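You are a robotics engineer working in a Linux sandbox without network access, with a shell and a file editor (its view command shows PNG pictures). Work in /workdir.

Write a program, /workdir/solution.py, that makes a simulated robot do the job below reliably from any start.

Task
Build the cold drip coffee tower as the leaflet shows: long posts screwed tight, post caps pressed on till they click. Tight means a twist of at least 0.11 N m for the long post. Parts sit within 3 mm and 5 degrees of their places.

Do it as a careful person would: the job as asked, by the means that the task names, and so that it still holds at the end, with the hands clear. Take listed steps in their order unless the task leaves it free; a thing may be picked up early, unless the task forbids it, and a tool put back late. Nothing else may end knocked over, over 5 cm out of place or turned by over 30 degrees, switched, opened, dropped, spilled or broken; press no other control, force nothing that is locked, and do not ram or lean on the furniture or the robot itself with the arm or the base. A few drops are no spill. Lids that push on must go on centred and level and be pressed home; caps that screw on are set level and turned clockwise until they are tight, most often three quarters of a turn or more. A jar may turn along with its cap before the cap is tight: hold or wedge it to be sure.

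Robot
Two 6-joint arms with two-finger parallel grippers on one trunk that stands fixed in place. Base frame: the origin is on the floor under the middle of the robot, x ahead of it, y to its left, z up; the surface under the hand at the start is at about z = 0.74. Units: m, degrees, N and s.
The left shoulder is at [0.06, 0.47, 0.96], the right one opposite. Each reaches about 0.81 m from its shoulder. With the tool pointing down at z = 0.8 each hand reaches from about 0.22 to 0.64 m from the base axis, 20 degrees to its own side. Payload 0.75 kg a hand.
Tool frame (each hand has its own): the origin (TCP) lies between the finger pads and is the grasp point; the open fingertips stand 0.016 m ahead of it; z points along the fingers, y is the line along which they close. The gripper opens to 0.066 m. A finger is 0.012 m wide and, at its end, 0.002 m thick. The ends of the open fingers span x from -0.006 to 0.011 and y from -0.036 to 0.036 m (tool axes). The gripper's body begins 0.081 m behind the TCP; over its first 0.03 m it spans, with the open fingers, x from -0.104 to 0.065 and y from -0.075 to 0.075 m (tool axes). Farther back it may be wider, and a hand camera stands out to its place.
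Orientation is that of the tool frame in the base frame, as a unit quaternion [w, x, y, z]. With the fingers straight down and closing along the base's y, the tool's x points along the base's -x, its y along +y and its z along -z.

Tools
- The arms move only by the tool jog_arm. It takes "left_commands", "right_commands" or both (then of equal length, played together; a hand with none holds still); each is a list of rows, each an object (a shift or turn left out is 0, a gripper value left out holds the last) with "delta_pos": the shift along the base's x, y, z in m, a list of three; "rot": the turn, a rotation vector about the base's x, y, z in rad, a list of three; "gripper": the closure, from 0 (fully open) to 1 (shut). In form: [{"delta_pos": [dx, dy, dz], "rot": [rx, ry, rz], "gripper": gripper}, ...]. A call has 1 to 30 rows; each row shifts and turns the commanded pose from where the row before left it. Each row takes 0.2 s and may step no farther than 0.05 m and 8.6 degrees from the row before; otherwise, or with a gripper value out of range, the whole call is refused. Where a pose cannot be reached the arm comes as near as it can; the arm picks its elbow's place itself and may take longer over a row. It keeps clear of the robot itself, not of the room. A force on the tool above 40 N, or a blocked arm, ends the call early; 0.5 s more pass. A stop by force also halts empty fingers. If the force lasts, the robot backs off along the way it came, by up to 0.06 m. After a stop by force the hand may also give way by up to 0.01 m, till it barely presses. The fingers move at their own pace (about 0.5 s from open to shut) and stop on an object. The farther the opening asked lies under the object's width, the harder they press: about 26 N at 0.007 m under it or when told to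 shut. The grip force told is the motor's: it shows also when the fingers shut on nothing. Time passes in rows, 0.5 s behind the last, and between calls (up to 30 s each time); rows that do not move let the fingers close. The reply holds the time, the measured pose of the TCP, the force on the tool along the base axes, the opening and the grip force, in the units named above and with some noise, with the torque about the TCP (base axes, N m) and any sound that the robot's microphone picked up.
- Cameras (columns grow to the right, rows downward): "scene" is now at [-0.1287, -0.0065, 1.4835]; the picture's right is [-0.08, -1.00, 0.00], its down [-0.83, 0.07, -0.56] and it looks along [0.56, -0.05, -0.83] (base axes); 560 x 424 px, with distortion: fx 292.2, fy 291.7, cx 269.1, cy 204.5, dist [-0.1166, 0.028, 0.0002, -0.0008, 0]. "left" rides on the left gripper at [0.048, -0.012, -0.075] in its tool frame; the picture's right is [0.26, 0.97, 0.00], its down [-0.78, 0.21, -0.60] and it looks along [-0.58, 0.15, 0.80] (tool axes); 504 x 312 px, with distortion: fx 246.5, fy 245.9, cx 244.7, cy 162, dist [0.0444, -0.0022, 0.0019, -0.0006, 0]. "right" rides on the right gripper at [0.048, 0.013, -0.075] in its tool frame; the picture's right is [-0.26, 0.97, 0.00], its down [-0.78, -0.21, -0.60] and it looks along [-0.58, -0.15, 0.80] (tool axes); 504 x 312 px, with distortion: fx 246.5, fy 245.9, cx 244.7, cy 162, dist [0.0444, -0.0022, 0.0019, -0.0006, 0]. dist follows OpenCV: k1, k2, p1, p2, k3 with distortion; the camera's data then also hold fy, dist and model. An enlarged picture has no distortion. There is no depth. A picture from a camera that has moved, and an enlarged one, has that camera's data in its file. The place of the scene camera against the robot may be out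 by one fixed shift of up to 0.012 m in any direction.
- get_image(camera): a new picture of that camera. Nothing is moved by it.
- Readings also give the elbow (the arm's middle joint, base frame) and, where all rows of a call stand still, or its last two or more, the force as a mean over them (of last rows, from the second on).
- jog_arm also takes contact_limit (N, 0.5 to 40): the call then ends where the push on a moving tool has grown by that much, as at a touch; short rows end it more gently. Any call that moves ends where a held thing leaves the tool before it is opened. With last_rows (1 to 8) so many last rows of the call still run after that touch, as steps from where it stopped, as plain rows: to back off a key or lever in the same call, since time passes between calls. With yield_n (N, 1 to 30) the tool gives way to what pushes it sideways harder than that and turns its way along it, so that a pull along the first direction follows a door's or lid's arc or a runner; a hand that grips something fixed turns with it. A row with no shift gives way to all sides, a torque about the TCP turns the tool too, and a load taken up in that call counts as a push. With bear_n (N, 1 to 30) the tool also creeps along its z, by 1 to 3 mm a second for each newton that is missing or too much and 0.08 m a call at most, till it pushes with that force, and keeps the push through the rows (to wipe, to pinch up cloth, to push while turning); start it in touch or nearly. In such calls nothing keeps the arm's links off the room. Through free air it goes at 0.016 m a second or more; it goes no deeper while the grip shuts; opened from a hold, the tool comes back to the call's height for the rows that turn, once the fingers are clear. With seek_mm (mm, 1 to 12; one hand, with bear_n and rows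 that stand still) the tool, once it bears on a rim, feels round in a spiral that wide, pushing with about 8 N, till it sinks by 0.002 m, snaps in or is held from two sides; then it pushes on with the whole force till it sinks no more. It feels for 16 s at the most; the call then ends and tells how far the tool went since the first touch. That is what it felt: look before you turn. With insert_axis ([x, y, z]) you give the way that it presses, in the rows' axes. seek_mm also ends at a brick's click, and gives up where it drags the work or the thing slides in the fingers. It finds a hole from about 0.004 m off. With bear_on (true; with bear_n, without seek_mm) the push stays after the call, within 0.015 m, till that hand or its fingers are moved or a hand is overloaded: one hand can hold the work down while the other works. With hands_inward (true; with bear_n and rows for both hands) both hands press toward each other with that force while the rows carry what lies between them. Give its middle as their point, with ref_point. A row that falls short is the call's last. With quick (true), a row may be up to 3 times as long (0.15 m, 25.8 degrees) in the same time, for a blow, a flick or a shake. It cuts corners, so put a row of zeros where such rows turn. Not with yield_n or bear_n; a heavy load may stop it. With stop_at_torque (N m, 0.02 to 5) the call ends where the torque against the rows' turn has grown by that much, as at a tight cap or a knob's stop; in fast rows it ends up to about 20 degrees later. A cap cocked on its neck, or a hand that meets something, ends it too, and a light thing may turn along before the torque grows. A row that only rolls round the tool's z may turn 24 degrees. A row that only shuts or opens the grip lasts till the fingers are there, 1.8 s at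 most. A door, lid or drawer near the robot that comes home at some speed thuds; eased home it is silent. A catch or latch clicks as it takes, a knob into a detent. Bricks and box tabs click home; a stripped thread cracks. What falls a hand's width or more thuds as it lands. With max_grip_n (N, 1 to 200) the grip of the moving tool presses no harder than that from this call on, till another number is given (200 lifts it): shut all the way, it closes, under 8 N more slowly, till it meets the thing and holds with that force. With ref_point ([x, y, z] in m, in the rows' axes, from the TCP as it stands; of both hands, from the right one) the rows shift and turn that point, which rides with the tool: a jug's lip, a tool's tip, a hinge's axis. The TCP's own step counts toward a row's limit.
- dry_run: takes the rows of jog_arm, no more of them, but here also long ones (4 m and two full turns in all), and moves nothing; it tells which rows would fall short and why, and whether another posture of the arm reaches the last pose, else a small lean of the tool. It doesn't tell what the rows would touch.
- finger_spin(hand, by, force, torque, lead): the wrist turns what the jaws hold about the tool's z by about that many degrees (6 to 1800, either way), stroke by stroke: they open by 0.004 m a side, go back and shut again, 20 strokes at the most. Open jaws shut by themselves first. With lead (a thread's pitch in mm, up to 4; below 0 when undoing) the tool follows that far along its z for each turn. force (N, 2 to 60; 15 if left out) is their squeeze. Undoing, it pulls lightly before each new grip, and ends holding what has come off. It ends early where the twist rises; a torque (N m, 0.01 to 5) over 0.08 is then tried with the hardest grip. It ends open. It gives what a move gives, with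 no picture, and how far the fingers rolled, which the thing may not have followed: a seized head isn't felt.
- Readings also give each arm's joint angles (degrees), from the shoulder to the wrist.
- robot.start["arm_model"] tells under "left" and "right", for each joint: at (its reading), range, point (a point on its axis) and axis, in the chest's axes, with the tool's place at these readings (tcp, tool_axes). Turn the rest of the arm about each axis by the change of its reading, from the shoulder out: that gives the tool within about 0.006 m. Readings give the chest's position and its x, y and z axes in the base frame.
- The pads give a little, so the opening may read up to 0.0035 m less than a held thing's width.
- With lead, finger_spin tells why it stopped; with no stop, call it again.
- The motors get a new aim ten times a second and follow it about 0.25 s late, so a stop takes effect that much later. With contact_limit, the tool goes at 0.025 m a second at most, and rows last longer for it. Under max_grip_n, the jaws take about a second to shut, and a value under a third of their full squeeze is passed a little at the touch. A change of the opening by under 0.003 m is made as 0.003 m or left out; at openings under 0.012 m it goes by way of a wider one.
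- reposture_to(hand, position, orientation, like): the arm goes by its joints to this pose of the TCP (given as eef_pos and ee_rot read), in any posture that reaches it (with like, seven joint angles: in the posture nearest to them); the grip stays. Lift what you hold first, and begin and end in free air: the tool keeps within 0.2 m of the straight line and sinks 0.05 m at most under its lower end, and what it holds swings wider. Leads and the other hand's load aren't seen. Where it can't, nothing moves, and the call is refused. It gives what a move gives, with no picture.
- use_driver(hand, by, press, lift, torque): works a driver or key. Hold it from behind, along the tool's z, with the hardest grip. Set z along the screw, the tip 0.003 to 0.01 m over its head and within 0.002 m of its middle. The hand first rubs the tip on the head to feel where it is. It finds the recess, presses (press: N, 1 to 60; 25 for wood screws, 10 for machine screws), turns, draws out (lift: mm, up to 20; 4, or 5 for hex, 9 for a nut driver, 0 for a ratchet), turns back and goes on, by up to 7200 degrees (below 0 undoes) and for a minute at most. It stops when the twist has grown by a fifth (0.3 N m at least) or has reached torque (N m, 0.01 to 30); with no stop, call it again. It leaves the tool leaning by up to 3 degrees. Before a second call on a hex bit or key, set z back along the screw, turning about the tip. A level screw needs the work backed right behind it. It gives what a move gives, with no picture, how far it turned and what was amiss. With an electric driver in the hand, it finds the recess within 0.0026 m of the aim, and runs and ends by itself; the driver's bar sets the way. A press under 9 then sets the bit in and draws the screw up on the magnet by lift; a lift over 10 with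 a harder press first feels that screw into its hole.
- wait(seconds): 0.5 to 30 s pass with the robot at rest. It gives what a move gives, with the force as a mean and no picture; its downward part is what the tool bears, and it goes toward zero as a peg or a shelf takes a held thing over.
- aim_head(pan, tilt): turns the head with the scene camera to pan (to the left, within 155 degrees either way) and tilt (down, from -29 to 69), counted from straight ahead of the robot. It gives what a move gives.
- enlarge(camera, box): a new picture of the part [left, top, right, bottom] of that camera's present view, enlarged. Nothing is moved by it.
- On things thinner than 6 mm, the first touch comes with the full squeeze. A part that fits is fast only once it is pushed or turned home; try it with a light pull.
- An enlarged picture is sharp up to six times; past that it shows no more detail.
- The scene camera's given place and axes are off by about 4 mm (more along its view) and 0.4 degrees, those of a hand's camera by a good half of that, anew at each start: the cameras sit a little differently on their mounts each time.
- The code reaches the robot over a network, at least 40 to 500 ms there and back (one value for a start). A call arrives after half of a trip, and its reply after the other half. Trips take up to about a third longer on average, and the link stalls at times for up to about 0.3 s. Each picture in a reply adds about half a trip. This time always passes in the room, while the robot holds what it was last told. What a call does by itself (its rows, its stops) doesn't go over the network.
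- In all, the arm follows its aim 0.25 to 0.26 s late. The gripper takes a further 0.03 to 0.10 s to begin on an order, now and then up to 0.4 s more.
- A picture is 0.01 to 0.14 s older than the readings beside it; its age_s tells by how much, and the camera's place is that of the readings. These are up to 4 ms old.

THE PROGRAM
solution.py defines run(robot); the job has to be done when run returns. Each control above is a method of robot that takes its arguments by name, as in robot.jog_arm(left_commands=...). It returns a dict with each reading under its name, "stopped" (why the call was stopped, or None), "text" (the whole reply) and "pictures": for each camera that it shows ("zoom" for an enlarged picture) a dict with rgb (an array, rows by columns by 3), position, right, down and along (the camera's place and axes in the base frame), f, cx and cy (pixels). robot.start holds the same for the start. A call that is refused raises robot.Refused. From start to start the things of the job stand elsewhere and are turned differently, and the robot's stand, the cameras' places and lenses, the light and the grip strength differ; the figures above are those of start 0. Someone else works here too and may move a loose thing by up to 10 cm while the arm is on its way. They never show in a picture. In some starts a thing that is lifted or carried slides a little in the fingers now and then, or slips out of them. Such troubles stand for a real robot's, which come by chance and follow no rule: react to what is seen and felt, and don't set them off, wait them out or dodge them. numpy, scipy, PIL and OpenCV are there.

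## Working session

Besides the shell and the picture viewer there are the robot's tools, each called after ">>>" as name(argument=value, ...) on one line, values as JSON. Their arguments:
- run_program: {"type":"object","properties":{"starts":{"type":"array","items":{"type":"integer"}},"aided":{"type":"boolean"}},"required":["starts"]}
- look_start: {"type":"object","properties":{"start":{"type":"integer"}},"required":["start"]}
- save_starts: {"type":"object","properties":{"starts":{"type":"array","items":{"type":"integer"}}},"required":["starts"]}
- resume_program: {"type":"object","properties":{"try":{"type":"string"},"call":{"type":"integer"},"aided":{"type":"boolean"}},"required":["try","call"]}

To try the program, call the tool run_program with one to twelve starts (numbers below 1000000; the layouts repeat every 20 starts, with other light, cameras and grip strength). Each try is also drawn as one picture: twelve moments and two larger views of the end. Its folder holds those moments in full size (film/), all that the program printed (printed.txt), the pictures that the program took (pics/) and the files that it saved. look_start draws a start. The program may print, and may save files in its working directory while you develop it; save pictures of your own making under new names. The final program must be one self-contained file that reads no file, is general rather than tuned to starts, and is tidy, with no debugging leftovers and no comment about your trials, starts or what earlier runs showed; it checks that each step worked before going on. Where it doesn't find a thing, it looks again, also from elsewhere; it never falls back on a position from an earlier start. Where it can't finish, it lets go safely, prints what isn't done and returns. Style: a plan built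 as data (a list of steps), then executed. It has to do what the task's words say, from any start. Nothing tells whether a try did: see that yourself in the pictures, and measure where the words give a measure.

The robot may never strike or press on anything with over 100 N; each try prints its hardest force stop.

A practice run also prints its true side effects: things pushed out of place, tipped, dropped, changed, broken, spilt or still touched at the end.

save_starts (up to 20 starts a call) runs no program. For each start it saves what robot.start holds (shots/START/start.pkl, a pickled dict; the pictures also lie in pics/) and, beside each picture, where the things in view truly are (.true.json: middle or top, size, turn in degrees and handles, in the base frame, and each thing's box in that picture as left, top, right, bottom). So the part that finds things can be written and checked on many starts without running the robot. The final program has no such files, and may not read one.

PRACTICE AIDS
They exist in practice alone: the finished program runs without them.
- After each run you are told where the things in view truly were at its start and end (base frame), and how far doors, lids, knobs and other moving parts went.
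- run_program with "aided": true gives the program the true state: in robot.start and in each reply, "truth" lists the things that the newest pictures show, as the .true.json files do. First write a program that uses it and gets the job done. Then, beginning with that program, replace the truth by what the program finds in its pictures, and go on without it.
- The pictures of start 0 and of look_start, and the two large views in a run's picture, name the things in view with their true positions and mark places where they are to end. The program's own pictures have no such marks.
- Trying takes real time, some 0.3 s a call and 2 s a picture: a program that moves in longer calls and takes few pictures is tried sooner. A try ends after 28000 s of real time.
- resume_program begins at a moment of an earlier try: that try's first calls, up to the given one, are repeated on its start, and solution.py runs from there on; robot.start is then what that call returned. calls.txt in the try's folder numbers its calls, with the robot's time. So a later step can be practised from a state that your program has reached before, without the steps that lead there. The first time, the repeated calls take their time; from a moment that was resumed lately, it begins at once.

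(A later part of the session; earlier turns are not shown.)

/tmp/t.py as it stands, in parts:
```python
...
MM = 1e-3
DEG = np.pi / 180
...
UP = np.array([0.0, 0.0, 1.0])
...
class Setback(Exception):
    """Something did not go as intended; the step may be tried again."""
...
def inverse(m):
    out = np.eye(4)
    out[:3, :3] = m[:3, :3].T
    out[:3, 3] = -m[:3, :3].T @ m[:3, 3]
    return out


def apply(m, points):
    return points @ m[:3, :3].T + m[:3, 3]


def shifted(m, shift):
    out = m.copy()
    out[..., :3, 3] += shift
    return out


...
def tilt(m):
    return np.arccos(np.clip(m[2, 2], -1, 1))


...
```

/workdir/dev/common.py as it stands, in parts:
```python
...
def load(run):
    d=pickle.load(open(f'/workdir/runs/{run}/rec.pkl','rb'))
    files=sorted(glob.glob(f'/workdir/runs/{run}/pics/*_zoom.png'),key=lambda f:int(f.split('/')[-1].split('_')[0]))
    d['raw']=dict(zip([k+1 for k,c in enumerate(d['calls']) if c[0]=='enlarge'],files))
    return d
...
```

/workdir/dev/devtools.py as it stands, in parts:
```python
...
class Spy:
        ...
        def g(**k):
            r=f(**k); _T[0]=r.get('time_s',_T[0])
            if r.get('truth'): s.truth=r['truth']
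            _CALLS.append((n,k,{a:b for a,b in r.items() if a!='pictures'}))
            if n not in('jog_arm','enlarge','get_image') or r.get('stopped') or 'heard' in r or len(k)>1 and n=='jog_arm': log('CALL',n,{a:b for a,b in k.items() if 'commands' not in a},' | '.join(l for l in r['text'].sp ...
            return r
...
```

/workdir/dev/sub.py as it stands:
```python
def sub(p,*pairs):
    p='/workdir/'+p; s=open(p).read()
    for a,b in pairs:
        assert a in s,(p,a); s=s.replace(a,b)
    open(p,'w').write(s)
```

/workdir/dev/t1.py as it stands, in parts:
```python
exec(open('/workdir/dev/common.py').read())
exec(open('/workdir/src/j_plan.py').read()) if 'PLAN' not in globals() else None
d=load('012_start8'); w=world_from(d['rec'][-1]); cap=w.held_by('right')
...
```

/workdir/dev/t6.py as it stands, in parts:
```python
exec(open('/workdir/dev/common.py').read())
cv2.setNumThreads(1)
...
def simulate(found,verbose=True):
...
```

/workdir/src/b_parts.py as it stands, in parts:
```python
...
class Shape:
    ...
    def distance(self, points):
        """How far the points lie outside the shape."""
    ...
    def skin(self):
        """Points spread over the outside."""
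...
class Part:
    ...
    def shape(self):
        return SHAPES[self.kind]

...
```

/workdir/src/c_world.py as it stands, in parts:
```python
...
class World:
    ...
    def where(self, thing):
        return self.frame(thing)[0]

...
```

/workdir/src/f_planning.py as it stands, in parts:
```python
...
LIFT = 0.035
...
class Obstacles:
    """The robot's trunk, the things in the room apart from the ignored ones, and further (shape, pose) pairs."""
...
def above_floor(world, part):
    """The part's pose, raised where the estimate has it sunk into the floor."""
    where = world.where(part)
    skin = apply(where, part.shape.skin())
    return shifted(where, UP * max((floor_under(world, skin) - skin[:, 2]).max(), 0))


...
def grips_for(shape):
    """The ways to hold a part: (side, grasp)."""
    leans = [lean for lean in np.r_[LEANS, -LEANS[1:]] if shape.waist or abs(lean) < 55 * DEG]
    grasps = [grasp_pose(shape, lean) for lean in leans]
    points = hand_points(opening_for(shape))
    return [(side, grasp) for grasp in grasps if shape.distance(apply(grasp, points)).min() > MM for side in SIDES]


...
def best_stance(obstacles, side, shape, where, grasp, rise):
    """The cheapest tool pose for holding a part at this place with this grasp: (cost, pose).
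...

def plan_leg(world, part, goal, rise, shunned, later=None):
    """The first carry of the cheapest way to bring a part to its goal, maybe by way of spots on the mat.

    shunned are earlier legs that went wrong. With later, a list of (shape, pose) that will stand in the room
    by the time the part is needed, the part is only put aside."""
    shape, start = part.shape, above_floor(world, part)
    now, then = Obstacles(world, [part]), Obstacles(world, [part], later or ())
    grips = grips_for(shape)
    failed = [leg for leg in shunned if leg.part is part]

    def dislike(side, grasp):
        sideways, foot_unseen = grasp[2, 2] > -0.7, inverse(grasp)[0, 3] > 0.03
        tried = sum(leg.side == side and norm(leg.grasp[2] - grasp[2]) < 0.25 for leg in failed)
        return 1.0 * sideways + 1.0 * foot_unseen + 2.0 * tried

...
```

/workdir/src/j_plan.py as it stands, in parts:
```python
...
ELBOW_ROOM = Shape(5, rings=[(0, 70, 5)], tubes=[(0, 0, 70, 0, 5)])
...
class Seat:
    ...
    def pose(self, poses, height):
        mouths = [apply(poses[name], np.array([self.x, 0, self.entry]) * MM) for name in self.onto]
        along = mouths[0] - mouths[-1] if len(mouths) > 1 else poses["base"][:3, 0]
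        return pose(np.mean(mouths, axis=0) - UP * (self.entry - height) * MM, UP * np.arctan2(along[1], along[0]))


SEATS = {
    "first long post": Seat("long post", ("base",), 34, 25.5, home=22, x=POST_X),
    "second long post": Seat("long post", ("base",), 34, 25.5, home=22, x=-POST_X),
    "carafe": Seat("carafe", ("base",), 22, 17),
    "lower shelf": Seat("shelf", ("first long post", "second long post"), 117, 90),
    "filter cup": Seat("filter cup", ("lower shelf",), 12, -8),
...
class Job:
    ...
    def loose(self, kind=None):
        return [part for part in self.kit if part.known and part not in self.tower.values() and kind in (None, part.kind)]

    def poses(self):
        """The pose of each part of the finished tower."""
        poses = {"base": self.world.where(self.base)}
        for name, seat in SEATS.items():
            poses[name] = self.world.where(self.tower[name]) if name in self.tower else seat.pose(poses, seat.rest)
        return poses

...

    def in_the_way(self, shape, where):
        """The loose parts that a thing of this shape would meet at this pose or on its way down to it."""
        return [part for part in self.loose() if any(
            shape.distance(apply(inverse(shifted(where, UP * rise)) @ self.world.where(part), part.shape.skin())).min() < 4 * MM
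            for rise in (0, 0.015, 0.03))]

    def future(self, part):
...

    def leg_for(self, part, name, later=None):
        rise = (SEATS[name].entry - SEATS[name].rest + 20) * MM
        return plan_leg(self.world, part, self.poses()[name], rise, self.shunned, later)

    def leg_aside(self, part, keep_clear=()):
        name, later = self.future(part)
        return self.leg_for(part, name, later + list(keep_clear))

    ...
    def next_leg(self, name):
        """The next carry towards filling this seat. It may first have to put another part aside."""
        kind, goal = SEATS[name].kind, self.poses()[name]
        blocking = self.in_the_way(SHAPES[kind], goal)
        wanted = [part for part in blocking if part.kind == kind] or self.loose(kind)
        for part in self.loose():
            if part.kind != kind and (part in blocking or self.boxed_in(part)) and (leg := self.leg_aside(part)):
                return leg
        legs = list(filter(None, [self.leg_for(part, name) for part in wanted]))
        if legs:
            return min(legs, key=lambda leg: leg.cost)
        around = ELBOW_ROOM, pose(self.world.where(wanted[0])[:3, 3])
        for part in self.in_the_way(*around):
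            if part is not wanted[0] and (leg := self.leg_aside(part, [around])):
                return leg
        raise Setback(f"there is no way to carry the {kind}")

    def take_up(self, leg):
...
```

```bash
cd /workdir && ls shots | head -30 && python3 - <<'EOF'
import cv2,glob,numpy as np
ims=[]
for k in (0,1,2,3,5,7):
    f=sorted(glob.glob(f'shots/{k}/pics/*scene.png'))[0]; ims.append(cv2.imread(f))
cv2.imwrite('pics/a.png',np.vstack([np.hstack(ims[:3]),np.hstack(ims[3:])]))
EOF
cat src/d_vision.py src/e_search.py
```

```text
0
1
2
3
4
5
6
7
8
9

# ---------------------------------------------------------------- fitting outlines to pictures

PICTURE_SIZE = {"scene": (560, 424), "left": (504, 312), "right": (504, 312)}
DIRECTIONS = 8
FEW, MANY = 14, 36


def camera_pose(data):
    u, _, v = np.linalg.svd(np.array([data["right"], data["down"], data["along"]]).T)
    m = pose(data["position"])
    m[:3, :3] = u @ v
    return m


class Picture:
    """A picture without distortion, with its camera's pose as the robot gave it."""

    def __init__(self, camera, rgb, given, focal, centre):
        self.camera, self.rgb, self.given, self.focal, self.centre = camera, rgb, given, focal, np.array(centre)
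        self.smooth = cv2.GaussianBlur(rgb.astype(np.float32), (0, 0), 0.7)
        self.size = np.array(rgb.shape[1::-1])
        self.edge_maps = {}

    def pixels(self, points):
        return self.focal * points[..., :2] / np.maximum(points[..., 2:], 5 * MM) + self.centre

    def shows(self, pixels):
        return np.all((pixels > 2) & (pixels < self.size - 3), axis=-1)

    def sample(self, pixels):
        return cv2.remap(self.smooth, pixels.astype(np.float32), None, cv2.INTER_LINEAR,
                         borderMode=cv2.BORDER_REPLICATE)

    def edges_near(self, pixels, normals, reach):
        """For each pixel, the offset along its normal to the likeliest edge, and that edge's clearness (0 to 1)."""
        step = max(0.5, reach / 12)
        offsets = np.arange(-reach - 2 * step, reach + 2.01 * step, step)
        line = pixels[:, None] + offsets[:, None] * normals[:, None]
        tangents = (normals @ [[0, 1], [-1, 0]])[:, None]
        profile = sum(self.sample(line + k * tangents) for k in (-2.4, -1.2, 0, 1.2, 2.4)) / 5
        level = np.sqrt(profile.mean(axis=(1, 2)) + 15)[:, None]
        slope = norm(profile[:, 2:] - profile[:, :-2]) / level / max(2 * step, 1) ** 0.5
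        before, here, after, offsets = slope[:, :-2], slope[:, 1:-1], slope[:, 2:], offsets[2:-2]
        merit = np.where((here >= after) & (here > before),
                         np.minimum(here, 1.2) * np.exp(-0.5 * (offsets / (0.6 * reach)) ** 2), 0)
        best = np.arange(len(pixels)), merit.argmax(axis=1)
        a, b, c = before[best], here[best], after[best]
        found = offsets[best[1]] + step / 2 * np.clip((a - c) / np.minimum(a - 2 * b + c, -1e-6), -1, 1)
        return found, np.where(merit[best] > 0, np.clip((b - 0.12) / 0.35, 0, 1), 0)

    def edge_map(self, shrink):
        """For each direction, how much more of an edge there is at each place of the shrunk picture than around it."""
        if shrink not in self.edge_maps:
            small = cv2.GaussianBlur(self.smooth, (0, 0), 0.4 * shrink)[::shrink, ::shrink]
            level = np.sqrt(cv2.blur(small.mean(axis=2), (7, 7)) + 15)
            gx, gy = cv2.Sobel(small, -1, 1, 0) / 8, cv2.Sobel(small, -1, 0, 1) / 8
            xx, xy, yy = (gx * gx).sum(axis=2), (gx * gy).sum(axis=2), (gy * gy).sum(axis=2)
            maps = []
            for a in np.arange(DIRECTIONS) * np.pi / DIRECTIONS:
                square = np.maximum(xx * np.cos(a) ** 2 + xy * np.sin(2 * a) + yy * np.sin(a) ** 2, 0)
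                strength = np.minimum(np.sqrt(square) / level, 0.7) * (square / (xx + yy + 1e-3)) ** 2
                strength = strength.astype(np.float32)
                maps.append(cv2.GaussianBlur(strength, (0, 0), 1.0) - 0.7 * cv2.GaussianBlur(strength, (0, 0), 4))
            self.edge_maps[shrink] = np.array(maps)
        return self.edge_maps[shrink]

    def match(self, pixels, normals, shrink, maps=None):
        """How well each of a stack of outlines, all with these normals, lies on edges."""
        maps = self.edge_map(shrink) if maps is None else maps
        directions = np.round(np.arctan2(normals[:, 1], normals[:, 0]) / np.pi * DIRECTIONS).astype(int) % DIRECTIONS
        x, y = np.moveaxis(np.clip(pixels / shrink + 0.5, 0, np.array(maps.shape[:0:-1]) - 1).astype(int), -1, 0)
        return (maps[directions, y, x] * self.shows(pixels)).mean(axis=-1)


@dataclass
class Outline:
    """The visible edge points of a shape, their pixels and normals, and how a twist moves them along the normals."""
    points: np.ndarray
    pixels: np.ndarray
    normals: np.ndarray
    slope: np.ndarray


@dataclass
class Fit:
    """A shape's pose in a camera's frame. support is the share of its visible outline that lies on edges."""
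    where: np.ndarray
    information: np.ndarray
    pull: np.ndarray
    support: float
    count: int
    surprise: float
    slope: np.ndarray = None
    noise: np.ndarray = None
    moved: bool = False

    @property
    def good(self):
        return self.support > 0.6 + 3 / self.count and self.surprise < (5.5 if self.count >= MANY else 3.5)

    @property
    def bad(self):
        return self.count >= MANY and self.support < 0.6 - 5 / self.count

    def evidence(self, cov):
        """The log likelihood of the fit, up to a constant, if the pose was as unsure as cov says."""
        widening = np.eye(6) + self.information @ cov
        return (self.pull @ cov @ np.linalg.solve(widening, self.pull) - np.linalg.slogdet(widening)[1]) / 2


def visible_outline(picture, shape, where, blockers=()):
    eye = inverse(where)[:3, 3]
    points, tangents = shape.outline(eye)
    seen = apply(where, points)
    keep = (seen[:, 2] > 15 * MM) & picture.shows(picture.pixels(seen)) & ~shape.hides(points, eye)
    for other, into_other in blockers:
        keep[keep] = ~other.hides(apply(into_other, seen[keep]), into_other[:3, 3], grown=1.0)
    points, seen = points[keep], seen[keep]
    pixels = picture.pixels(seen)
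    along = picture.pixels(seen + 1e-4 * tangents[keep] @ where[:3, :3].T) - pixels
    normals = along @ [[0, 1], [-1, 0]] / (norm(along)[:, None] + 1e-12)
    push = np.c_[normals, -(normals * seen[:, :2]).sum(axis=1) / seen[:, 2]] * picture.focal / seen[:, 2:]
    push = push @ where[:3, :3]
    return Outline(points, pixels, normals, np.c_[np.cross(points, push), push])


def likely_twists(picture, outline, expected, cov):
    """Searches a grid over the poses that cov allows. Gives the best few, and the grid's step in pixels."""
    root = np.linalg.cholesky(cov)
    _, sizes, axes = np.linalg.svd(outline.slope @ root / np.sqrt(len(outline.slope)), full_matrices=False)
    step = 1.0
    while np.prod(2 * np.floor(3.3 * sizes / step) + 1) > 12000:
        step *= 1.15
    cells = np.stack(np.meshgrid(*[np.arange(-n, n + 1) for n in np.floor(3.3 * sizes / step)]), -1).reshape(-1, 6)
    sigmas = cells * step / (sizes + 1e-9)
    cells, sigmas = cells[norm(sigmas) < 3.6], sigmas[norm(sigmas) < 3.6]
    twists = sigmas @ axes @ root.T
    few = slice(None, None, 1 + len(outline.points) // 90)
    moved = outline.points[few] @ Rotation.from_rotvec(twists[:, :3]).as_matrix().transpose(0, 2, 1)
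    pixels = picture.pixels(apply(expected, moved + twists[:, None, 3:]))
    score = picture.match(pixels, outline.normals[few], int(min(step + 0.3, 5))) * np.exp(-0.03 * norm(sigmas) ** 2)
    best = []
    while len(best) < 3 and score.max() > -1:
        best.append(twists[score.argmax()])
        score[norm(cells - cells[score.argmax()]) < 2.5] = -1
    return best, step


def refine(picture, shape, expected, prior, blockers, twist, reach):
    """Gauss-Newton steps from a first twist, looking for edges ever nearer to the outline."""
    for _ in range(10):
        outline = visible_outline(picture, shape, expected @ from_twist(twist), blockers)
        count, slope = len(outline.points), outline.slope
        if count < FEW:
            return None
        tolerance = np.hypot(0.9, 0.25 * MM * np.median(norm(slope[:, 3:])))
        reach = max(reach, 2 * tolerance)
        offsets, clear = picture.edges_near(outline.pixels, outline.normals, reach)
        weights = clear / (1 + (offsets / (0.3 * reach)) ** 2) / (0.45 * tolerance) ** 2 * min(1, 50 / count)
        information = slope.T @ (slope * weights[:, None])
        pull = information @ twist + slope.T @ (weights * offsets)
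        change = np.linalg.solve(prior + information, pull) - twist
        twist = twist + change
        if reach <= 2.1 * tolerance and abs(slope @ change).max() < 0.15 * tolerance:
            break
        reach *= 0.7
    support = np.mean(np.minimum(2 * clear, 1) * (abs(offsets - slope @ change) < tolerance))
    return Fit(expected @ from_twist(twist), information, pull, support, count, np.sqrt(twist @ prior @ twist))


def fit_outline(picture, shape, expected, cov, blockers=()):
    """Fits the shape near its expected pose, which is as unsure as cov says. None if too little of it shows."""
    outline = visible_outline(picture, shape, expected, blockers)
    if len(outline.points) < FEW:
        return None
    doubt = np.sqrt(np.percentile(((outline.slope @ cov) * outline.slope).sum(axis=1), 80))
    starts = [(np.zeros(6), min(3 * doubt, 6))]
    if doubt > 2:
        twists, step = likely_twists(picture, outline, expected, cov)
        starts += [(twist, min(2 + 2 * step, 14)) for twist in twists]
    fits = [refine(picture, shape, expected, np.linalg.inv(cov), blockers, *start) for start in starts]
    return max(filter(None, fits), default=None,
               key=lambda fit: (fit.support - 0.4) * fit.count ** 0.25 - 0.006 * fit.surprise ** 2)


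def fit_noise(shape, where):
    """The error that a fit keeps however many edge points it has; it is largest along the line of sight.

    The things that are no part of the tower are modelled only roughly."""
    sight = inverse(where)[:3, 3] - shape.middle
    noise = spread(np.degrees(0.15 * MM / shape.size), 0.08)
    noise[3:, 3:] += np.outer(sight, sight) * (0.12 * MM / shape.size) ** 2
    noise += spread(0.7, 5) * (shape.tint is None)
    to_foot = adjoint(pose(shape.middle))
    return to_foot @ noise @ to_foot.T


def robot_blocks(world, camera):
    """The blocks of the robot that a camera may see, with their poses."""
    blocks = []
    for side in SIDES:
        hand = world.where(side)
        gap = world.gap[side] + (5 if world.held_by(side) else 1) * MM
        blocks += [(block, hand @ where) for block, where in finger_blocks(gap)]
        if side != camera:
            shoulder, elbow, wrist = links(side, world.joints[side])
            blocks += [(block, hand) for block in BODY_BLOCKS]
            blocks += [(LINK_BLOCK, frame_along(shoulder, elbow)), (LINK_BLOCK, frame_along(elbow, wrist))]
    return blocks


def blockers_among(solids, camera, shape, where):
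    """Those of the solids that may stand between the camera and the shape, each with the camera's pose in its frame."""
    eye = camera[:3, 3]
    sight = apply(where, shape.middle) - eye
    found = []
    for solid, place in solids:
        offset = apply(place, solid.middle) - eye
        if norm(offset - sight * np.clip(offset @ sight / (sight @ sight), 0, 1)) < shape.size + solid.size:
            found.append((solid, inverse(place) @ camera))
    return found


def slack_of(world, camera, part, subject):
    """How far a part may have been nudged, or have slid in the fingers, since it was seen.

    What a hand's camera shows beside its subject serves as a landmark and gets no slack."""
    if part.carrier in SIDES:
        return grip_spread(part, (1, 6, 1), (4, 0.3, 6))
    if part.carrier is not world.table or (camera in SIDES and part is not subject):
        return np.zeros((6, 6))
    if tilt(part.local) < 2 * DEG or part.kind == "leaflet":
        return level_spread(part.shape, part.local, (0, 0, 3), (5, 5, 0))
    return level_spread(part.shape, part.local, (1.5, 1.5, 4 if tilt(part.local) < 0.3 else 10), (6, 6, 1))


def fit_part(world, picture, part, slack=0):
    """Fits a part where it is expected, give or take the slack. None if too little of it shows."""
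    camera = world.camera(picture)
    expected, slope = world.relative(part, camera)
    middle = apply(expected, part.shape.middle)
    scale = picture.focal / max(middle[2], 0.02)
    beyond = (abs(picture.pixels(middle) - picture.size / 2) - picture.size / 2).max()
    if middle[2] < 0 or beyond > 2 * scale * part.shape.size or (scale * MM < 1.1 and part.shape.tint):
        return None
    solids = robot_blocks(world, picture.camera) + [(other.shape, world.where(other)) for other in world.parts
                                                    if other is not part and other.kind not in ("mat", "peg")]
    blockers = blockers_among(solids, camera[0], part.shape, camera[0] @ expected)
    noise = fit_noise(part.shape, expected)
    cov = slope @ world.cov @ slope.T + noise
    fit = fit_outline(picture, part.shape, expected, cov + slack, blockers)
    if fit:
        fit.slope, fit.noise = slope, noise
        fit.moved = fit.good and fit.count >= MANY and fit.evidence(cov + slack) > fit.evidence(cov) + 2
        if not fit.moved:
            twist = to_twist(inverse(expected) @ fit.where)
            weight = np.linalg.solve(np.eye(6) + fit.information @ cov, fit.information)
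            fit.surprise = np.sqrt(abs(twist @ weight @ twist))
        trace("fit", picture, part, fit, blockers, fit.moved)
    return fit


def observe(world, picture, parts, subject=None):
    """Learns from each of the parts whose outline fits the picture well. Gives {part: fit} for all that should show."""
    fits, into_camera = {}, inverse(world.camera(picture)[0])

    def rank(part):
        points = apply(into_camera @ world.where(part), part.shape.edge_points)
        return part.carrier in SIDES, -part.shape.size * picture.shows(picture.pixels(points)).mean() ** 2

    for part in sorted(parts, key=rank):
        slack = slack_of(world, picture.camera, part, subject)
        fit = fit_part(world, picture, part, slack)
        if fit:
            fits[part] = fit
            if fit.moved:
                world.loosen(part, slack)
            if fit.good:
                world.learn(fit.slope, fit.information, fit.pull, fit.noise)
    return fits


# ---------------------------------------------------------------- finding parts

MAT_AREA = np.array([[x, y, 0.008] for x in (-0.52, 0.52) for y in (-0.19, 0.29)])
MAT_SPOTS = np.array([[x, y, 0.008] for x in np.linspace(-0.35, 0.35, 29) for y in np.linspace(-0.12, 0.12, 11)])
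LEAFLET_LEAN = 62.5 * DEG
ATTITUDES = ("standing", "lying", "leaning")
LIKELY_PLACES = 4000
TINT_TOLERANCE = np.array([0.55, 0.17, 0.3])


def floor_under(world, points, kinds=("mat",)):
    """The height of the table, or of the highest board of these kinds, under each point."""
    height = np.full(points.shape[:-1], TABLE_TOP + world.table.local[2, 3])
    for board in world.parts:
        if board.kind in kinds and board.carrier not in SIDES:
            where, (length, width, _, top) = world.where(board), np.array(board.shape.slab) * MM
            over = np.all(abs((points - where[:3, 3])[..., :2] @ where[:2, :2]) < [length, width], axis=-1)
            height[over] = np.maximum(height[over], where[2, 3] + top)
    return height


def on_floor(shape, turn):
    """The pose of a shape that is turned like this, with its middle over the origin and its lowest point at z = 0."""
    return shifted(turn, -np.r_[apply(turn, shape.middle)[:2], apply(turn, shape.skin())[:, 2].min()])


def fallen_poses(shape):
    """The ways other than upright in which a round part can lie."""
    profile = np.array([[sign * r, z] for _, _, r, *ends in shape.tubes for z in ends for sign in (1, -1)])
    hull, poses = ConvexHull(profile), []
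    for (a, b), (outward, upward, _) in zip(profile[hull.simplices], hull.equations):
        share = ([0, 0.45 * shape.height] - a) @ (b - a) / ((b - a) @ (b - a))
        if outward > -1e-6 and upward > -0.999 and 0 < share < 1 and norm(b - a) >= 12:
            poses.append(on_floor(shape, about(1, np.arctan2(outward, -upward))))
    return poses


def resting_poses(shape, attitude, step):
    """The poses, over the origin, in which to look for a part that stands, lies or leans on something."""
    if attitude == "standing":
        rests = [np.eye(4)]
    elif attitude == "lying":
        rests = [] if shape.slab else fallen_poses(shape)
    else:
        pitches = (-32, -18, -8, 8, 18, 32) if shape.slab else (18, 40, 60, 75, 110, 125)
        rests = [on_floor(shape, about(1, pitch * DEG)) for pitch in pitches]
    turns = np.arange(0, np.pi if shape.slab else 2 * np.pi, 1.4 * step / shape.size)
    return [about(2, a) @ rest for rest in rests for a in (turns if shape.slab or abs(rest[2, 2]) < 0.999 else [0])]


def unexplained_edges(world, picture, camera, shrink):
    """The picture's edge maps without the outlines of the known parts and the drawings on the leaflet."""
    maps = picture.edge_map(shrink)
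    explained = np.zeros(maps.shape[1:], np.uint8)
    for part in world.parts:
        where = inverse(camera) @ world.where(part)
        outline = visible_outline(picture, part.shape, where)
        dashes = outline.normals @ [[0, 1], [-1, 0]] * 0.035 * part.shape.size * picture.focal
        dashes /= apply(where, outline.points)[:, 2:]
        ends = np.stack([outline.pixels - dashes, outline.pixels + dashes], axis=1)
        cv2.polylines(explained, list((ends / shrink + 0.5).astype(np.int32)), False, 1, 3)
        if part.kind == "leaflet":
            rim = apply(where, part.shape.edge_points * 1.02)
            cv2.fillConvexPoly(explained, cv2.convexHull((picture.pixels(rim) / shrink).astype(np.int32)), 1)
    return np.where(explained, np.minimum(maps, 0.02), maps)


def likely_poses(world, picture, shape, attitude, corners):
    """Tries the part's outline all over the area between the corners. Gives the best poses and the grid's step."""
    camera = world.camera(picture)[0]
    step = 2 * MM + 0.07 * np.sqrt(shape.radius * shape.size)
    low, high = corners.min(axis=0), corners.max(axis=0)
    places = np.stack(np.meshgrid(*[np.arange(low[k], high[k], step) for k in (0, 1)], [0.0]), -1).reshape(-1, 3)
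    places[:, 2] = floor_under(world, places, ("mat",) if attitude == "leaning" else ("mat", "base", "shelf"))
    seen = apply(inverse(camera), places)
    shown = (seen[:, 2] > 0.05) & picture.shows(picture.pixels(seen))
    places, seen = places[shown], seen[shown]
    if not len(places):
        return [], step
    shrink = int(np.clip(0.6 * step * picture.focal / np.median(seen[:, 2]), 1, 12) + 0.5)
    maps = unexplained_edges(world, picture, camera, shrink)
    if attitude != "standing":
        busy = cv2.GaussianBlur(np.maximum(maps.max(axis=0) - 0.03, 0), (0, 0), 0.7 * shape.size / step)
        x, y = (picture.pixels(seen) / shrink).astype(int).T
        busiest = np.argsort(-busy[y, x])[:LIKELY_PLACES]
        places, seen = places[busiest], seen[busiest]
    cells = np.unique(np.floor(seen[:, :2] / seen[:, 2:] / 0.22), axis=0, return_inverse=True)[1].ravel()
    trials = []
    for rest in resting_poses(shape, attitude, step):
        for cell in range(cells.max() + 1):
            members = np.flatnonzero(cells == cell)
            where = inverse(camera) @ shifted(rest, places[members].mean(axis=0))
            outline = visible_outline(picture, shape, where)
            if len(outline.points) >= FEW:
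                spacing = 0.13 * shape.size * picture.focal / max(where[2, 3], 0.05)
                few = np.unique(outline.pixels // spacing @ [1, 1000], return_index=True)[1]
                points = seen[members, None] + apply(rest, outline.points[few]) @ camera[:3, :3]
                score = picture.match(picture.pixels(points), outline.normals[few], shrink, maps) * len(few) ** 0.5
                trials += [(score[k], shifted(rest, places[members[k]])) for k in np.argsort(-score)[:12]]
    trials.sort(key=lambda trial: -trial[0])
    solids = [(part.shape, inverse(world.where(part))) for part in world.parts if part.kind not in ("mat", "peg")]
    best = []
    for _, where in trials[:1000]:
        middle = apply(where, shape.middle[None])
        apart = all(norm(where[:2] - other[:2]) @ [1, 1] > 0.8 or norm((where - other)[:3, 3]) > 3 * step for other in best)
        if (apart and all(solid.distance(apply(into, middle))[0] > 5 * MM for solid, into in solids)
                and has_its_tint(world, picture, shape, inverse(camera) @ where, 1.5)):
            best.append(where)
            if len(best) == 10:
                break
    return best, step


def has_its_tint(world, picture, shape, where, leniency=1.0):
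    """Whether the colour of a part at this pose in the camera's frame, against that of the mat, may be the right one."""
    mat, camera = world.of_kind("mat")[0], world.camera(picture)[0]
    colours = []
    for points in (apply(where, shape.middle + 0.6 * (shape.skin() - shape.middle)),
                   apply(inverse(camera) @ world.where(mat), MAT_SPOTS)):
        pixels = picture.pixels(points)
        pixels = pixels[picture.shows(pixels) & (points[:, 2] > 0.02)]
        if len(pixels) < 12:
            return True
        colours.append(np.median(picture.sample(pixels[None])[0], axis=0) + 5)
    red, green, blue = np.log(colours[0] / colours[1])
    tint = np.array([(red + green + blue) / 3, red - green, blue - green])
    return np.all(abs(tint - shape.tint) < leniency * TINT_TOLERANCE)


def plausible(world, picture, part, fit, least_share):
    """Whether enough of the fitted part shows, and it has the right colour and stands clear of the known ones."""
    eye = inverse(fit.where)[:3, 3]
    whole = np.sum(~part.shape.hides(part.shape.outline(eye)[0], eye))
    if fit.support < 0.72 or fit.count < max(24, least_share * whole):
        return False
    points = apply(world.camera(picture)[0] @ fit.where, part.shape.skin())
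    clear = all(np.mean(other.shape.distance(apply(inverse(world.where(other)), points)) < -2.5 * MM) < 0.3
                for other in world.parts if other is not part and other.kind not in ("mat", "peg"))
    trace("tint", part.kind, None, clear, fit.support, fit.count)
    return clear and has_its_tint(world, picture, part.shape, fit.where)


def settled(world, part, where, step, attitude):
    """A guess (pose, covariance) for a part that rests near this pose. Across the edge of the mat it may lean."""
    if attitude == "leaning":
        return where, level_spread(part.shape, where, 7, 1.3 * step / MM)
    points, middle = apply(where, part.shape.skin()), apply(where, part.shape.middle)
    uneven = np.ptp(floor_under(world, middle + 1.2 * (points - middle))) > 2 * MM and part.kind != "base"
    if uneven:
        x, y, _ = (points - middle).T
        roll, pitch, rise = linprog([0, 0, 1], -np.c_[y, -x, np.ones(len(x))], points[:, 2] - floor_under(world, points),
                                    bounds=[(-0.25, 0.25), (-0.25, 0.25), (None, None)]).x
        where = pose(middle + UP * rise, [roll, pitch, 0]) @ pose(-middle) @ where
    upright = tilt(where) < 0.3
    lean = 4 if uneven or not upright else 0.3
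    turn = 0.1 if upright and not part.shape.slab else np.degrees(step / part.shape.size)
    return where, level_spread(part.shape, where, (lean, lean, turn), (step / MM, step / MM, 3 if uneven else 0.6))


def find(world, picture, part, corners, attitude="standing", hints=()):
    """Looks for a part at the hinted poses and in the area between the corners, and learns its pose if it is there."""
    part.found, found = False, []
    poses, step = likely_poses(world, picture, part.shape, attitude, corners)
    poses = [where if where[:3, 0] @ part.local[:3, 0] > 0 else where @ about(2, np.pi) for where in poses]
    guesses = [(settled(world, part, where, step, attitude), 0.5) for where in poses]
    guesses += [((where, level_spread(part.shape, where, 2, (1.5, 1.5, 4))), 0.2) for where in hints]
    before = part.local, part.carrier, world.cov.copy()
    for guess, least_share in guesses:
        world.restart(part, *guess)
        fit = fit_part(world, picture, part)
        if fit and fit.good and plausible(world, picture, part, fit, least_share):
            found.append(((fit.support - 0.5) * fit.count ** 0.5, guess))
    part.local, part.carrier, world.cov = before
    part.found = False
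    if found:
        world.restart(part, *max(found, key=lambda option: option[0])[1])
        observe(world, picture, [part])
    return part.found


def find_board(world, picture, part):
    """Finds the mat as a grey field, or the leaflet as a white one, that does not go on beyond its rim."""
    red, green, blue = np.moveaxis(picture.smooth + 5, -1, 0)
    warmth = np.log(red / blue)
    half = np.array([*part.shape.slab[:2], np.inf]) * MM
    if part.kind == "mat":
        shade = green / np.median(green[warmth > np.percentile(warmth, 85)])
        field = np.clip(2 - warmth / 0.14, 0, 1) * np.clip(shade / 0.12 - 3.3, 0, 1) * (shade < 1.3)
        rest, distances = np.eye(4), np.arange(0.28, 0.6, 0.008)
    else:
        field = np.clip(blue / np.percentile(blue, 98) / 0.2 - 3.3, 0, 1)
        rest, distances = about(0, LEAFLET_LEAN) @ pose([0, half[1], 0]), np.arange(0.45, 0.85, 0.008)
    rim = part.shape.edge_points[:len(part.shape.edge_points) // 2:2]
    bands = np.vstack([rim * (1 + offset * MM / half) for offset in (-30, -8, 8, 20)])
    into_camera = inverse(world.camera(picture)[0])
    places = np.array([[x, y, TABLE_TOP] for x in distances for y in np.arange(-0.4, 0.4, 0.008)])
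    best = -np.inf, None
    for turn in np.arange(-116, -63, 2) * DEG:
        pixels = picture.pixels(apply(into_camera, places[:, None] + apply(about(2, turn) @ rest, bands)))
        values = cv2.remap(field.astype(np.float32), pixels.astype(np.float32), None, cv2.INTER_LINEAR)
        inner, outer = values.reshape(len(places), 2, -1).mean(axis=2).T
        contrast = np.where(inner > 0.4, inner - 3 * outer, -np.inf)
        if contrast.max() > best[0]:
            best = contrast.max(), pose(places[contrast.argmax()], UP * turn) @ rest
    trace("board", part.kind, best[0], field)
    if best[1] is not None:
        lean = 0.1 if part.kind == "mat" else 1
        world.restart(part, best[1], level_spread(part.shape, best[1], (lean, lean, 1.5), (6, 6, 0.3)))
        observe(world, picture, [part])
```

View /workdir/pics/a.png

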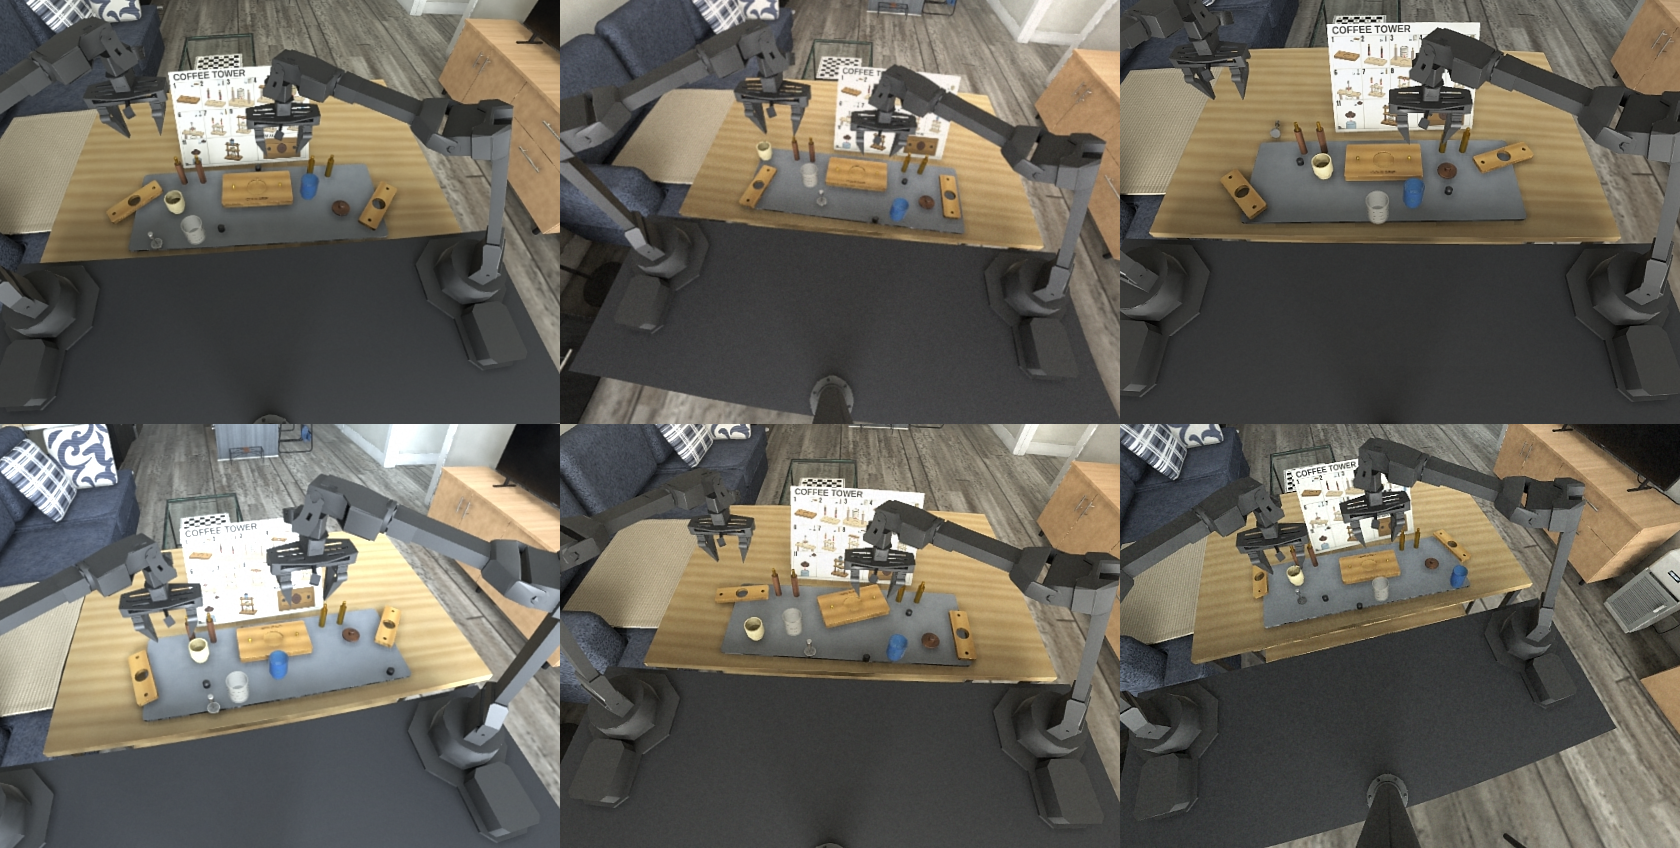

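```bash
cd /workdir && cat > /tmp/e.py <<'EOF'
import sys; sys.path.insert(0,'/workdir/dev')
from sub import sub
sub('src/f_planning.py',
('def plan_leg(world, part, goal, rise, shunned, later=None):','def plan_leg(world, part, goal, rise, shunned, later=None, ignored=()):'),
('''    by the time the part is needed, the part is only put aside."""''','''    by the time the part is needed, the part is only put aside. The ignored parts do not count as obstacles."""'''),
('now, then = Obstacles(world, [part]), Obstacles(world, [part], later or ())','now, then = Obstacles(world, [part, *ignored]), Obstacles(world, [part, *ignored], later or ())'))
sub('src/j_plan.py',
('''    def leg_for(self, part, name, later=None):
        rise = (SEATS[name].entry - SEATS[name].rest + 20) * MM
        return plan_leg(self.world, part, self.poses()[name], rise, self.shunned, later)
''','''    def leg_for(self, part, name, later=None, ignored=()):
        rise = (SEATS[name].entry - SEATS[name].rest + 20) * MM
        return plan_leg(self.world, part, self.poses()[name], rise, self.shunned, later, ignored)
'''),
('''        around = ELBOW_ROOM, pose(self.world.where(wanted[0])[:3, 3])
        for part in self.in_the_way(*around):
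            if part is not wanted[0] and (leg := self.leg_aside(part, [around])):
                return leg
        raise Setback(f"there is no way to carry the {kind}")
''','''        for ideal in filter(None, (self.leg_for(part, name, ignored=self.loose()) for part in wanted)):
            ends = [self.world.where(ideal.part)] + [ideal.end] * int(ideal.relay)
            needed = [(ideal.part.shape, end) for end in ends] + [(ELBOW_ROOM, pose(end[:3, 3])) for end in ends]
            for margin, space in product((4 * MM, 14 * MM), needed):
                for part in self.in_the_way(*space, margin):
                    if part is not ideal.part and (leg := self.leg_aside(part, needed)):
                        return leg
        raise Setback(f"there is no way to carry the {kind}")
'''),
('''    def in_the_way(self, shape, where):
        """The loose parts that a thing of this shape would meet at this pose or on its way down to it."""
        return [part for part in self.loose() if any(
            shape.distance(apply(inverse(shifted(where, UP * rise)) @ self.world.where(part), part.shape.skin())).min() < 4 * MM
            for rise in (0, 0.015, 0.03))]
''','''    def in_the_way(self, shape, where, margin=4 * MM):
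        """The loose parts that a thing of this shape would meet at this pose or on its way down to it."""
        def gap(part, rise):
            points = apply(shifted(self.world.where(part), -UP * rise), part.shape.skin())
            return shape.distance(apply(inverse(where), points)).min()

        return [part for part in self.loose() if any(gap(part, rise) < margin for rise in (0, 0.015, 0.03))]
'''))
EOF
python3 /tmp/e.py && timeout 500 python3 dev/t6.py 7
cat > dev/t13.py <<'EOF'
# planner simulation on mirrored / shifted copies of the known layouts
exec(open('/workdir/dev/t6.py').read().split("if __name__")[0])
for seed in map(int,sys.argv[1:]):
    rng=np.random.default_rng(seed); k=seed%10
    found=pickle.load(open(f'/workdir/dev/found{k}.pkl','rb'))
    mat=next(W for kk,W in found if kk=='mat')
    new=np.array([rng.uniform(.40,.50),rng.uniform(-.11,.11),mat[2,3]]); yaw=rng.uniform(-4,4)*DEG
    a=np.arctan2(mat[1,0],mat[0,0])
    M=pose(new,UP*(-np.pi/2+yaw))@inverse(pose(mat[:3,3],UP*a))
    found=[(kk,M@W) for kk,W in found]
    if seed//10%2:
        F=np.diag([1,-1,1,1.]); G=np.diag([-1,1,1,1.])
        found=[(kk,F@W@G) for kk,W in found]
    out,t=simulate(found)
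    print(seed,np.round(new[:2],2),'%.0fs'%t,'|'.join(o for o in out if any(w in o for w in('RELAY','FAIL','LOOP','NOPATH','DRAG')) or float(o.split(' c')[-1].split()[0])>6),flush=True)
EOF
python3 - <<'EOF'
import pickle,numpy as np
for k in range(10):
    f=pickle.load(open(f'/workdir/dev/found{k}.pkl','rb'))
    print(k,[(kk,np.round(W[:2,3],2).tolist(),round(np.degrees(np.arctan2(W[1,0],W[0,0])))) for kk,W in f if kk in('mat','base')])
EOF
```

```text
7 23s DRAG 44 lean 20|longpo l c3.3 l40 |RELAY longpo l c6.7 l20 [0.59 0.08]>[0.39 0.01]t0|longpo r c0.1 l10 |carafe r c0.0 l0 |shelf r c0.1 l0 |RELAY filter l c7.6 l10 [0.52 0.15]>[0.49 0.09]t0|filter r c2.6 l40 |stemfi r c7.7 l40 |shortp r c0.2 l10 |shortp r c0.0 l0 |RELAY cap r c8.9 l20 [0.42 0.06]>[ 0.55 -0.37]t0t4+1|RELAY shelf l c7.4 l0 [0.59 0.29]>[0.41 0.09]t0|shelf r c2.2 l30 |cap r c4.1 l20 |cap r c3.4 l0 |waterc r c0.2 l10 |lid r c1.2 l10 
0 [('mat', [0.38, -0.01], -91), ('base', [0.43, -0.01], 89)]
1 [('mat', [0.41, -0.04], -92), ('base', [0.45, -0.03], 88)]
2 [('mat', [0.42, 0.02], -89), ('base', [0.47, 0.03], 91)]
3 [('mat', [0.43, -0.14], -90), ('base', [0.49, -0.15], 89)]
4 [('mat', [0.43, -0.03], -88), ('base', [0.47, -0.03], -88)]
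5 [('mat', [0.41, -0.03], -91), ('base', [0.47, -0.04], -72)]
6 [('mat', [0.39, -0.2], -90), ('base', [0.43, -0.19], 90)]
7 [('mat', [0.49, -0.09], -92), ('base', [0.51, -0.12], 87)]
8 [('mat', [0.42, -0.01], -93), ('base', [0.47, -0.01], 87)]
9 [('mat', [0.41, -0.03], -90), ('base', [0.45, -0.03], 90)]
```

```bash
cd /workdir && sed -i 's/rng.uniform(.40,.50),rng.uniform(-.11,.11)/rng.uniform(.38,.50),rng.uniform(-.2,.2)/' dev/t13.py && export OMP_NUM_THREADS=1 OPENBLAS_NUM_THREADS=1 && (timeout 560 python3 dev/t13.py $(seq 0 2 39) > /tmp/a1.txt 2>&1 & timeout 560 python3 dev/t13.py $(seq 1 2 39) > /tmp/a2.txt 2>&1; wait); cat /tmp/a1.txt /tmp/a2.txt | sort -n | sed -E 's/\[ ?[-0-9. ]+\]>\[ ?[-0-9. ]+\]t0//g' | cut -c1-330
```

```text
0 [ 0.46 -0.09] 26s DRAG 51 lean 20|RELAY longpo l c5.5 l20 |RELAY filter l c6.6 l0 |RELAY stemfi l c8.0 l10 |RELAY shelf l c9.2 l0 |cap r c7.6 l30 
1 [0.44 0.18] 15s RELAY waterc l c5.1 l0 |RELAY shelf r c19.1 l50 
2 [ 0.41 -0.08] 26s DRAG 28 lean 20|longpo r c6.6 l40 |RELAY stemfi l c23.4 l110 [0.56 0.25]>[0.32 0.14]t99|RELAY stemfi r c14.3 l60 |RELAY shelf l c5.7 l0 |RELAY cap l c8.3 l0 t4+0
3 [ 0.39 -0.11] 13s RELAY shelf l c8.9 l0 
4 [0.49 0.  ] 13s DRAG 53 lean 20|DRAG 30 lean 20
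5 [0.48 0.12] 22s DRAG 77 lean 30|RELAY shortp r c5.4 l20 |RELAY waterc l c5.1 l10 |RELAY shelf r c9.6 l10 |RELAY cap r c8.5 l10 
6 [ 0.44 -0.06] 13s DRAG 49 lean 20
7 [0.46 0.16] 18s RELAY shortp r c5.4 l20 t4+0|RELAY shelf r c6.8 l0 
8 [0.42 0.19] 15s RELAY shelf r c9.5 l0 
9 [ 0.48 -0.09] 21s DRAG 74 lean 30|RELAY lid r c8.6 l0 t5+0|RELAY longpo l c5.8 l20 |stemfi r c7.5 l40 |RELAY shelf l c7.6 l0 |RELAY cap l c8.4 l10 
10 [ 0.49 -0.12] 19s RELAY cap l c12.8 l30 |RELAY longpo r c5.4 l20 |DRAG 60 lean 20|RELAY filter r c6.5 l0 |stemfi l c7.0 l40 |RELAY shelf r c8.8 l0 
11 [ 0.4 -0. ] 11s 
12 [0.41 0.18] 16s RELAY stemfi r c23.7 l110 [ 0.59 -0.5 ]>[ 0.48 -0.52]t99|RELAY stemfi r c14.5 l60 |RELAY shelf l c7.3 l0 
13 [0.48 0.14] 23s DRAG 45 lean 20|shortp l c6.5 l50 |RELAY shortp l c6.6 l30 |RELAY shelf l c7.6 l0 |RELAY cap l c8.5 l10 |RELAY lid l c6.3 l10 
14 [ 0.48 -0.06] 11s DRAG 71 lean 30
15 [0.46 0.13] 26s DRAG 64 lean 20|RELAY shortp l c5.3 l20 t6+0|RELAY waterc r c5.3 l0 |RELAY shelf l c16.5 l20 |cap l c7.5 l40 
16 [ 0.45 -0.03] 11s DRAG 29 lean 20
17 [ 0.48 -0.14] 15s RELAY filter r c6.2 l20 |stemfi l c6.1 l40 |RELAY shelf r c10.2 l0 
18 [0.43 0.09] 31s DRAG 35 lean 20|RELAY shortp l c5.1 l0 t5+0|shelf l c11.2 l50 |FAIL second cap: there is no way to carry the cap
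19 [0.43 0.17] 18s RELAY shortp l c5.4 l20 |RELAY shelf l c7.8 l0 
20 [ 0.41 -0.02] 17s RELAY cap r c13.3 l30 
21 [0.47 0.04] 20s DRAG 60 lean 20|RELAY shortp r c5.3 l10 
22 [ 0.42 -0.12] 24s longpo r c7.5 l40 |RELAY stemfi l c23.6 l130 [0.61 0.2 ]>[0.42 0.1 ]t99|RELAY stemfi r c13.9 l60 |RELAY shelf l c5.5 l0 |RELAY cap l c8.3 l0 
23 [0.46 0.06] 23s DRAG 57 lean 20|RELAY shortp r c5.3 l10 t4+0
24 [ 0.42 -0.04] 15s DRAG 18 lean 20
25 [ 0.4 -0.2] 14s RELAY shelf l c5.1 l0 
26 [ 0.44 -0.11] 16s DRAG 30 lean 20|longpo r c7.4 l40 |RELAY shelf l c6.9 l0 
27 [ 0.46 -0.07] 24s DRAG 38 lean 20|RELAY longpo l c5.4 l20 |RELAY filter l c7.4 l0 |stemfi r c8.2 l40 |RELAY cap r c9.0 l20 t4+1|RELAY shelf l c7.5 l0 
28 [0.48 0.15] 42s DRAG 29 lean 20|RELAY shortp r c5.8 l30 t6+0|shortp r c6.7 l50 |RELAY lid l c8.5 l30 t4+1|RELAY shelf r c7.0 l0 |RELAY cap r c9.6 l20 t4+1|FAIL second cap: there is no way to carry the cap
29 [0.39 0.  ] 11s 
30 [ 0.41 -0.03] 19s RELAY cap l c11.0 l30 t5+0
31 [ 0.49 -0.17] 17s DRAG 18 lean 20|longpo r c6.4 l50 |RELAY filter r c6.1 l10 |RELAY shelf r c6.6 l0 
32 [0.4  0.03] 16s RELAY stemfi r c25.5 l110 [ 0.57 -0.35]>[ 0.46 -0.38]t99|RELAY stemfi r c16.4 l60 
33 [0.43 0.03] 13s DRAG 24 lean 20
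34 [0.38 0.15] 17s RELAY waterc r c5.0 l0 |RELAY shelf l c6.2 l0 
35 [ 0.42 -0.02] 11s 
36 [ 0.4  -0.04] 12s 
37 [0.46 0.06] 10s DRAG 30 lean 20
38 [ 0.44 -0.1 ] 30s DRAG 31 lean 20|RELAY shelf r c6.5 l0 |FAIL second cap: there is no way to carry the cap
39 [0.44 0.02] 11s DRAG 11 lean 20
```

```bash
cd /workdir && cat > dev/t14.py <<'EOF'
src=open('/workdir/dev/t13.py').read()
exec(src.split("for seed")[0])
keep={}
_f=fake_job
def fake_job(found):
    keep['job']=_f(found); return keep['job']
kind=sys.argv.pop()
exec("for seed"+src.split("for seed")[1])
job=keep['job']; w=job.world
for p in w.parts:
    if p.known: W=w.where(p); print(p.kind,np.round(W[:3,3],3),round(np.arctan2(W[1,0],W[0,0])/DEG),round(tilt(W)/DEG))
p=job.loose(kind)[0]; shape=p.shape
now=Obstacles(w,[p]); name=next(n for n in SEATS if n not in job.tower); goal=job.poses()[name]
print([(side[0],round(np.arctan2(g[0,2],-g[2,2])/DEG),'%.1f'%best_stance(now,side,shape,above_floor(w,p),g,LIFT)[0],'%.1f'%best_stance(now,side,shape,goal,g,42*MM)[0]) for side,g in grips_for(shape)])
EOF
timeout 500 python3 dev/t14.py 38 cap
```

```text
38 [ 0.44 -0.1 ] 32s DRAG 31 lean 20|RELAY shelf r c6.5 l0 [ 0.49 -0.28]>[ 0.35 -0.04]t0|FAIL second cap: there is no way to carry the cap
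mat [0.44 0.1  0.74] -92 0
leaflet [0.7  0.06 0.87] -90 61
base [0.46 0.12 0.75] 88 0
long post [0.46 0.05 0.77] -167 0
long post [0.48 0.17 0.77] 73 0
carafe [0.46 0.12 0.77] -122 0
shelf [0.47 0.11 0.86] 78 0
filter cup [0.47 0.11 0.85] 133 0
stem filter [0.47 0.11 0.86] 178 0
short post [0.46 0.05 0.87] 178 0
short post [0.48 0.17 0.87] 163 0
shelf [0.47 0.11 0.94] -102 0
cap [0.39 0.08 0.75] 175 0
cap [0.48 0.17 0.95] 163 0
water cup [0.33 0.18 0.75] 175 0
lid [0.4  0.35 0.75] 175 0
peg [ 0.53 -0.13  0.75] 175 0
peg [ 0.53 -0.07  0.75] 175 0
peg [0.54 0.27 0.75] 175 0
peg [0.54 0.33 0.75] 175 0
[('l', 0, 'inf', 'inf'), ('r', 0, 'inf', 'inf'), ('l', 10, 'inf', '5.1'), ('r', 10, 'inf', 'inf'), ('l', 20, 'inf', '4.0'), ('r', 20, 'inf', 'inf'), ('l', 30, 'inf', '4.0'), ('r', 30, 'inf', '5.8'), ('l', 40, 'inf', '4.0'), ('r', 40, 'inf', '4.0'), ('l', 50, 'inf', '5.6'), ('r', 50, 'inf', '5.3'), ('l', 60, 'inf', '6.5'), ('r', 60, 'inf', '6.3'), ('l', 75, 'inf', '7.3'), ('r', 75, 'inf', '7.4'), ('l', 90, 'inf', 'inf'), ('r', 90, 'inf', 'inf'), ('l', 110, 'inf', 'inf'), ('r', 110, 'inf', 'inf'), ('l', 130, 'inf', 'inf'), ('r', 130, 'inf', 'inf'), ('l', -10, 'inf', '7.6'), ('r', -10, 'inf', 'inf'), ('l', -20, 'inf', '5.3'), ('r', -20, 'inf', 'inf'), ('l', -30, 'inf', '4.9'), ('r', -30, 'inf', '8.9'), ('l', -40, 'inf', '4.7'), ('r', -40, 'inf', '5.7'), ('l', -50, 'inf', '5.8'), ('r', -50, 'inf', '6.0'), ('l', -60, 'inf', '6.3'), ('r', -60, 'inf', '6.5'), ('l', -75, 'inf', '7.1'), ('r', -75, 'inf', '7.2'), ('l', -90, 'inf', 'inf'), ('r', -90, 'inf', 'inf'), ('l', -110, 'inf', 'inf'), ('r', -110, 'inf', 'inf'), ('l', -130, 'inf', 'inf'), ('r', -130, 'inf', 'inf')]
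```

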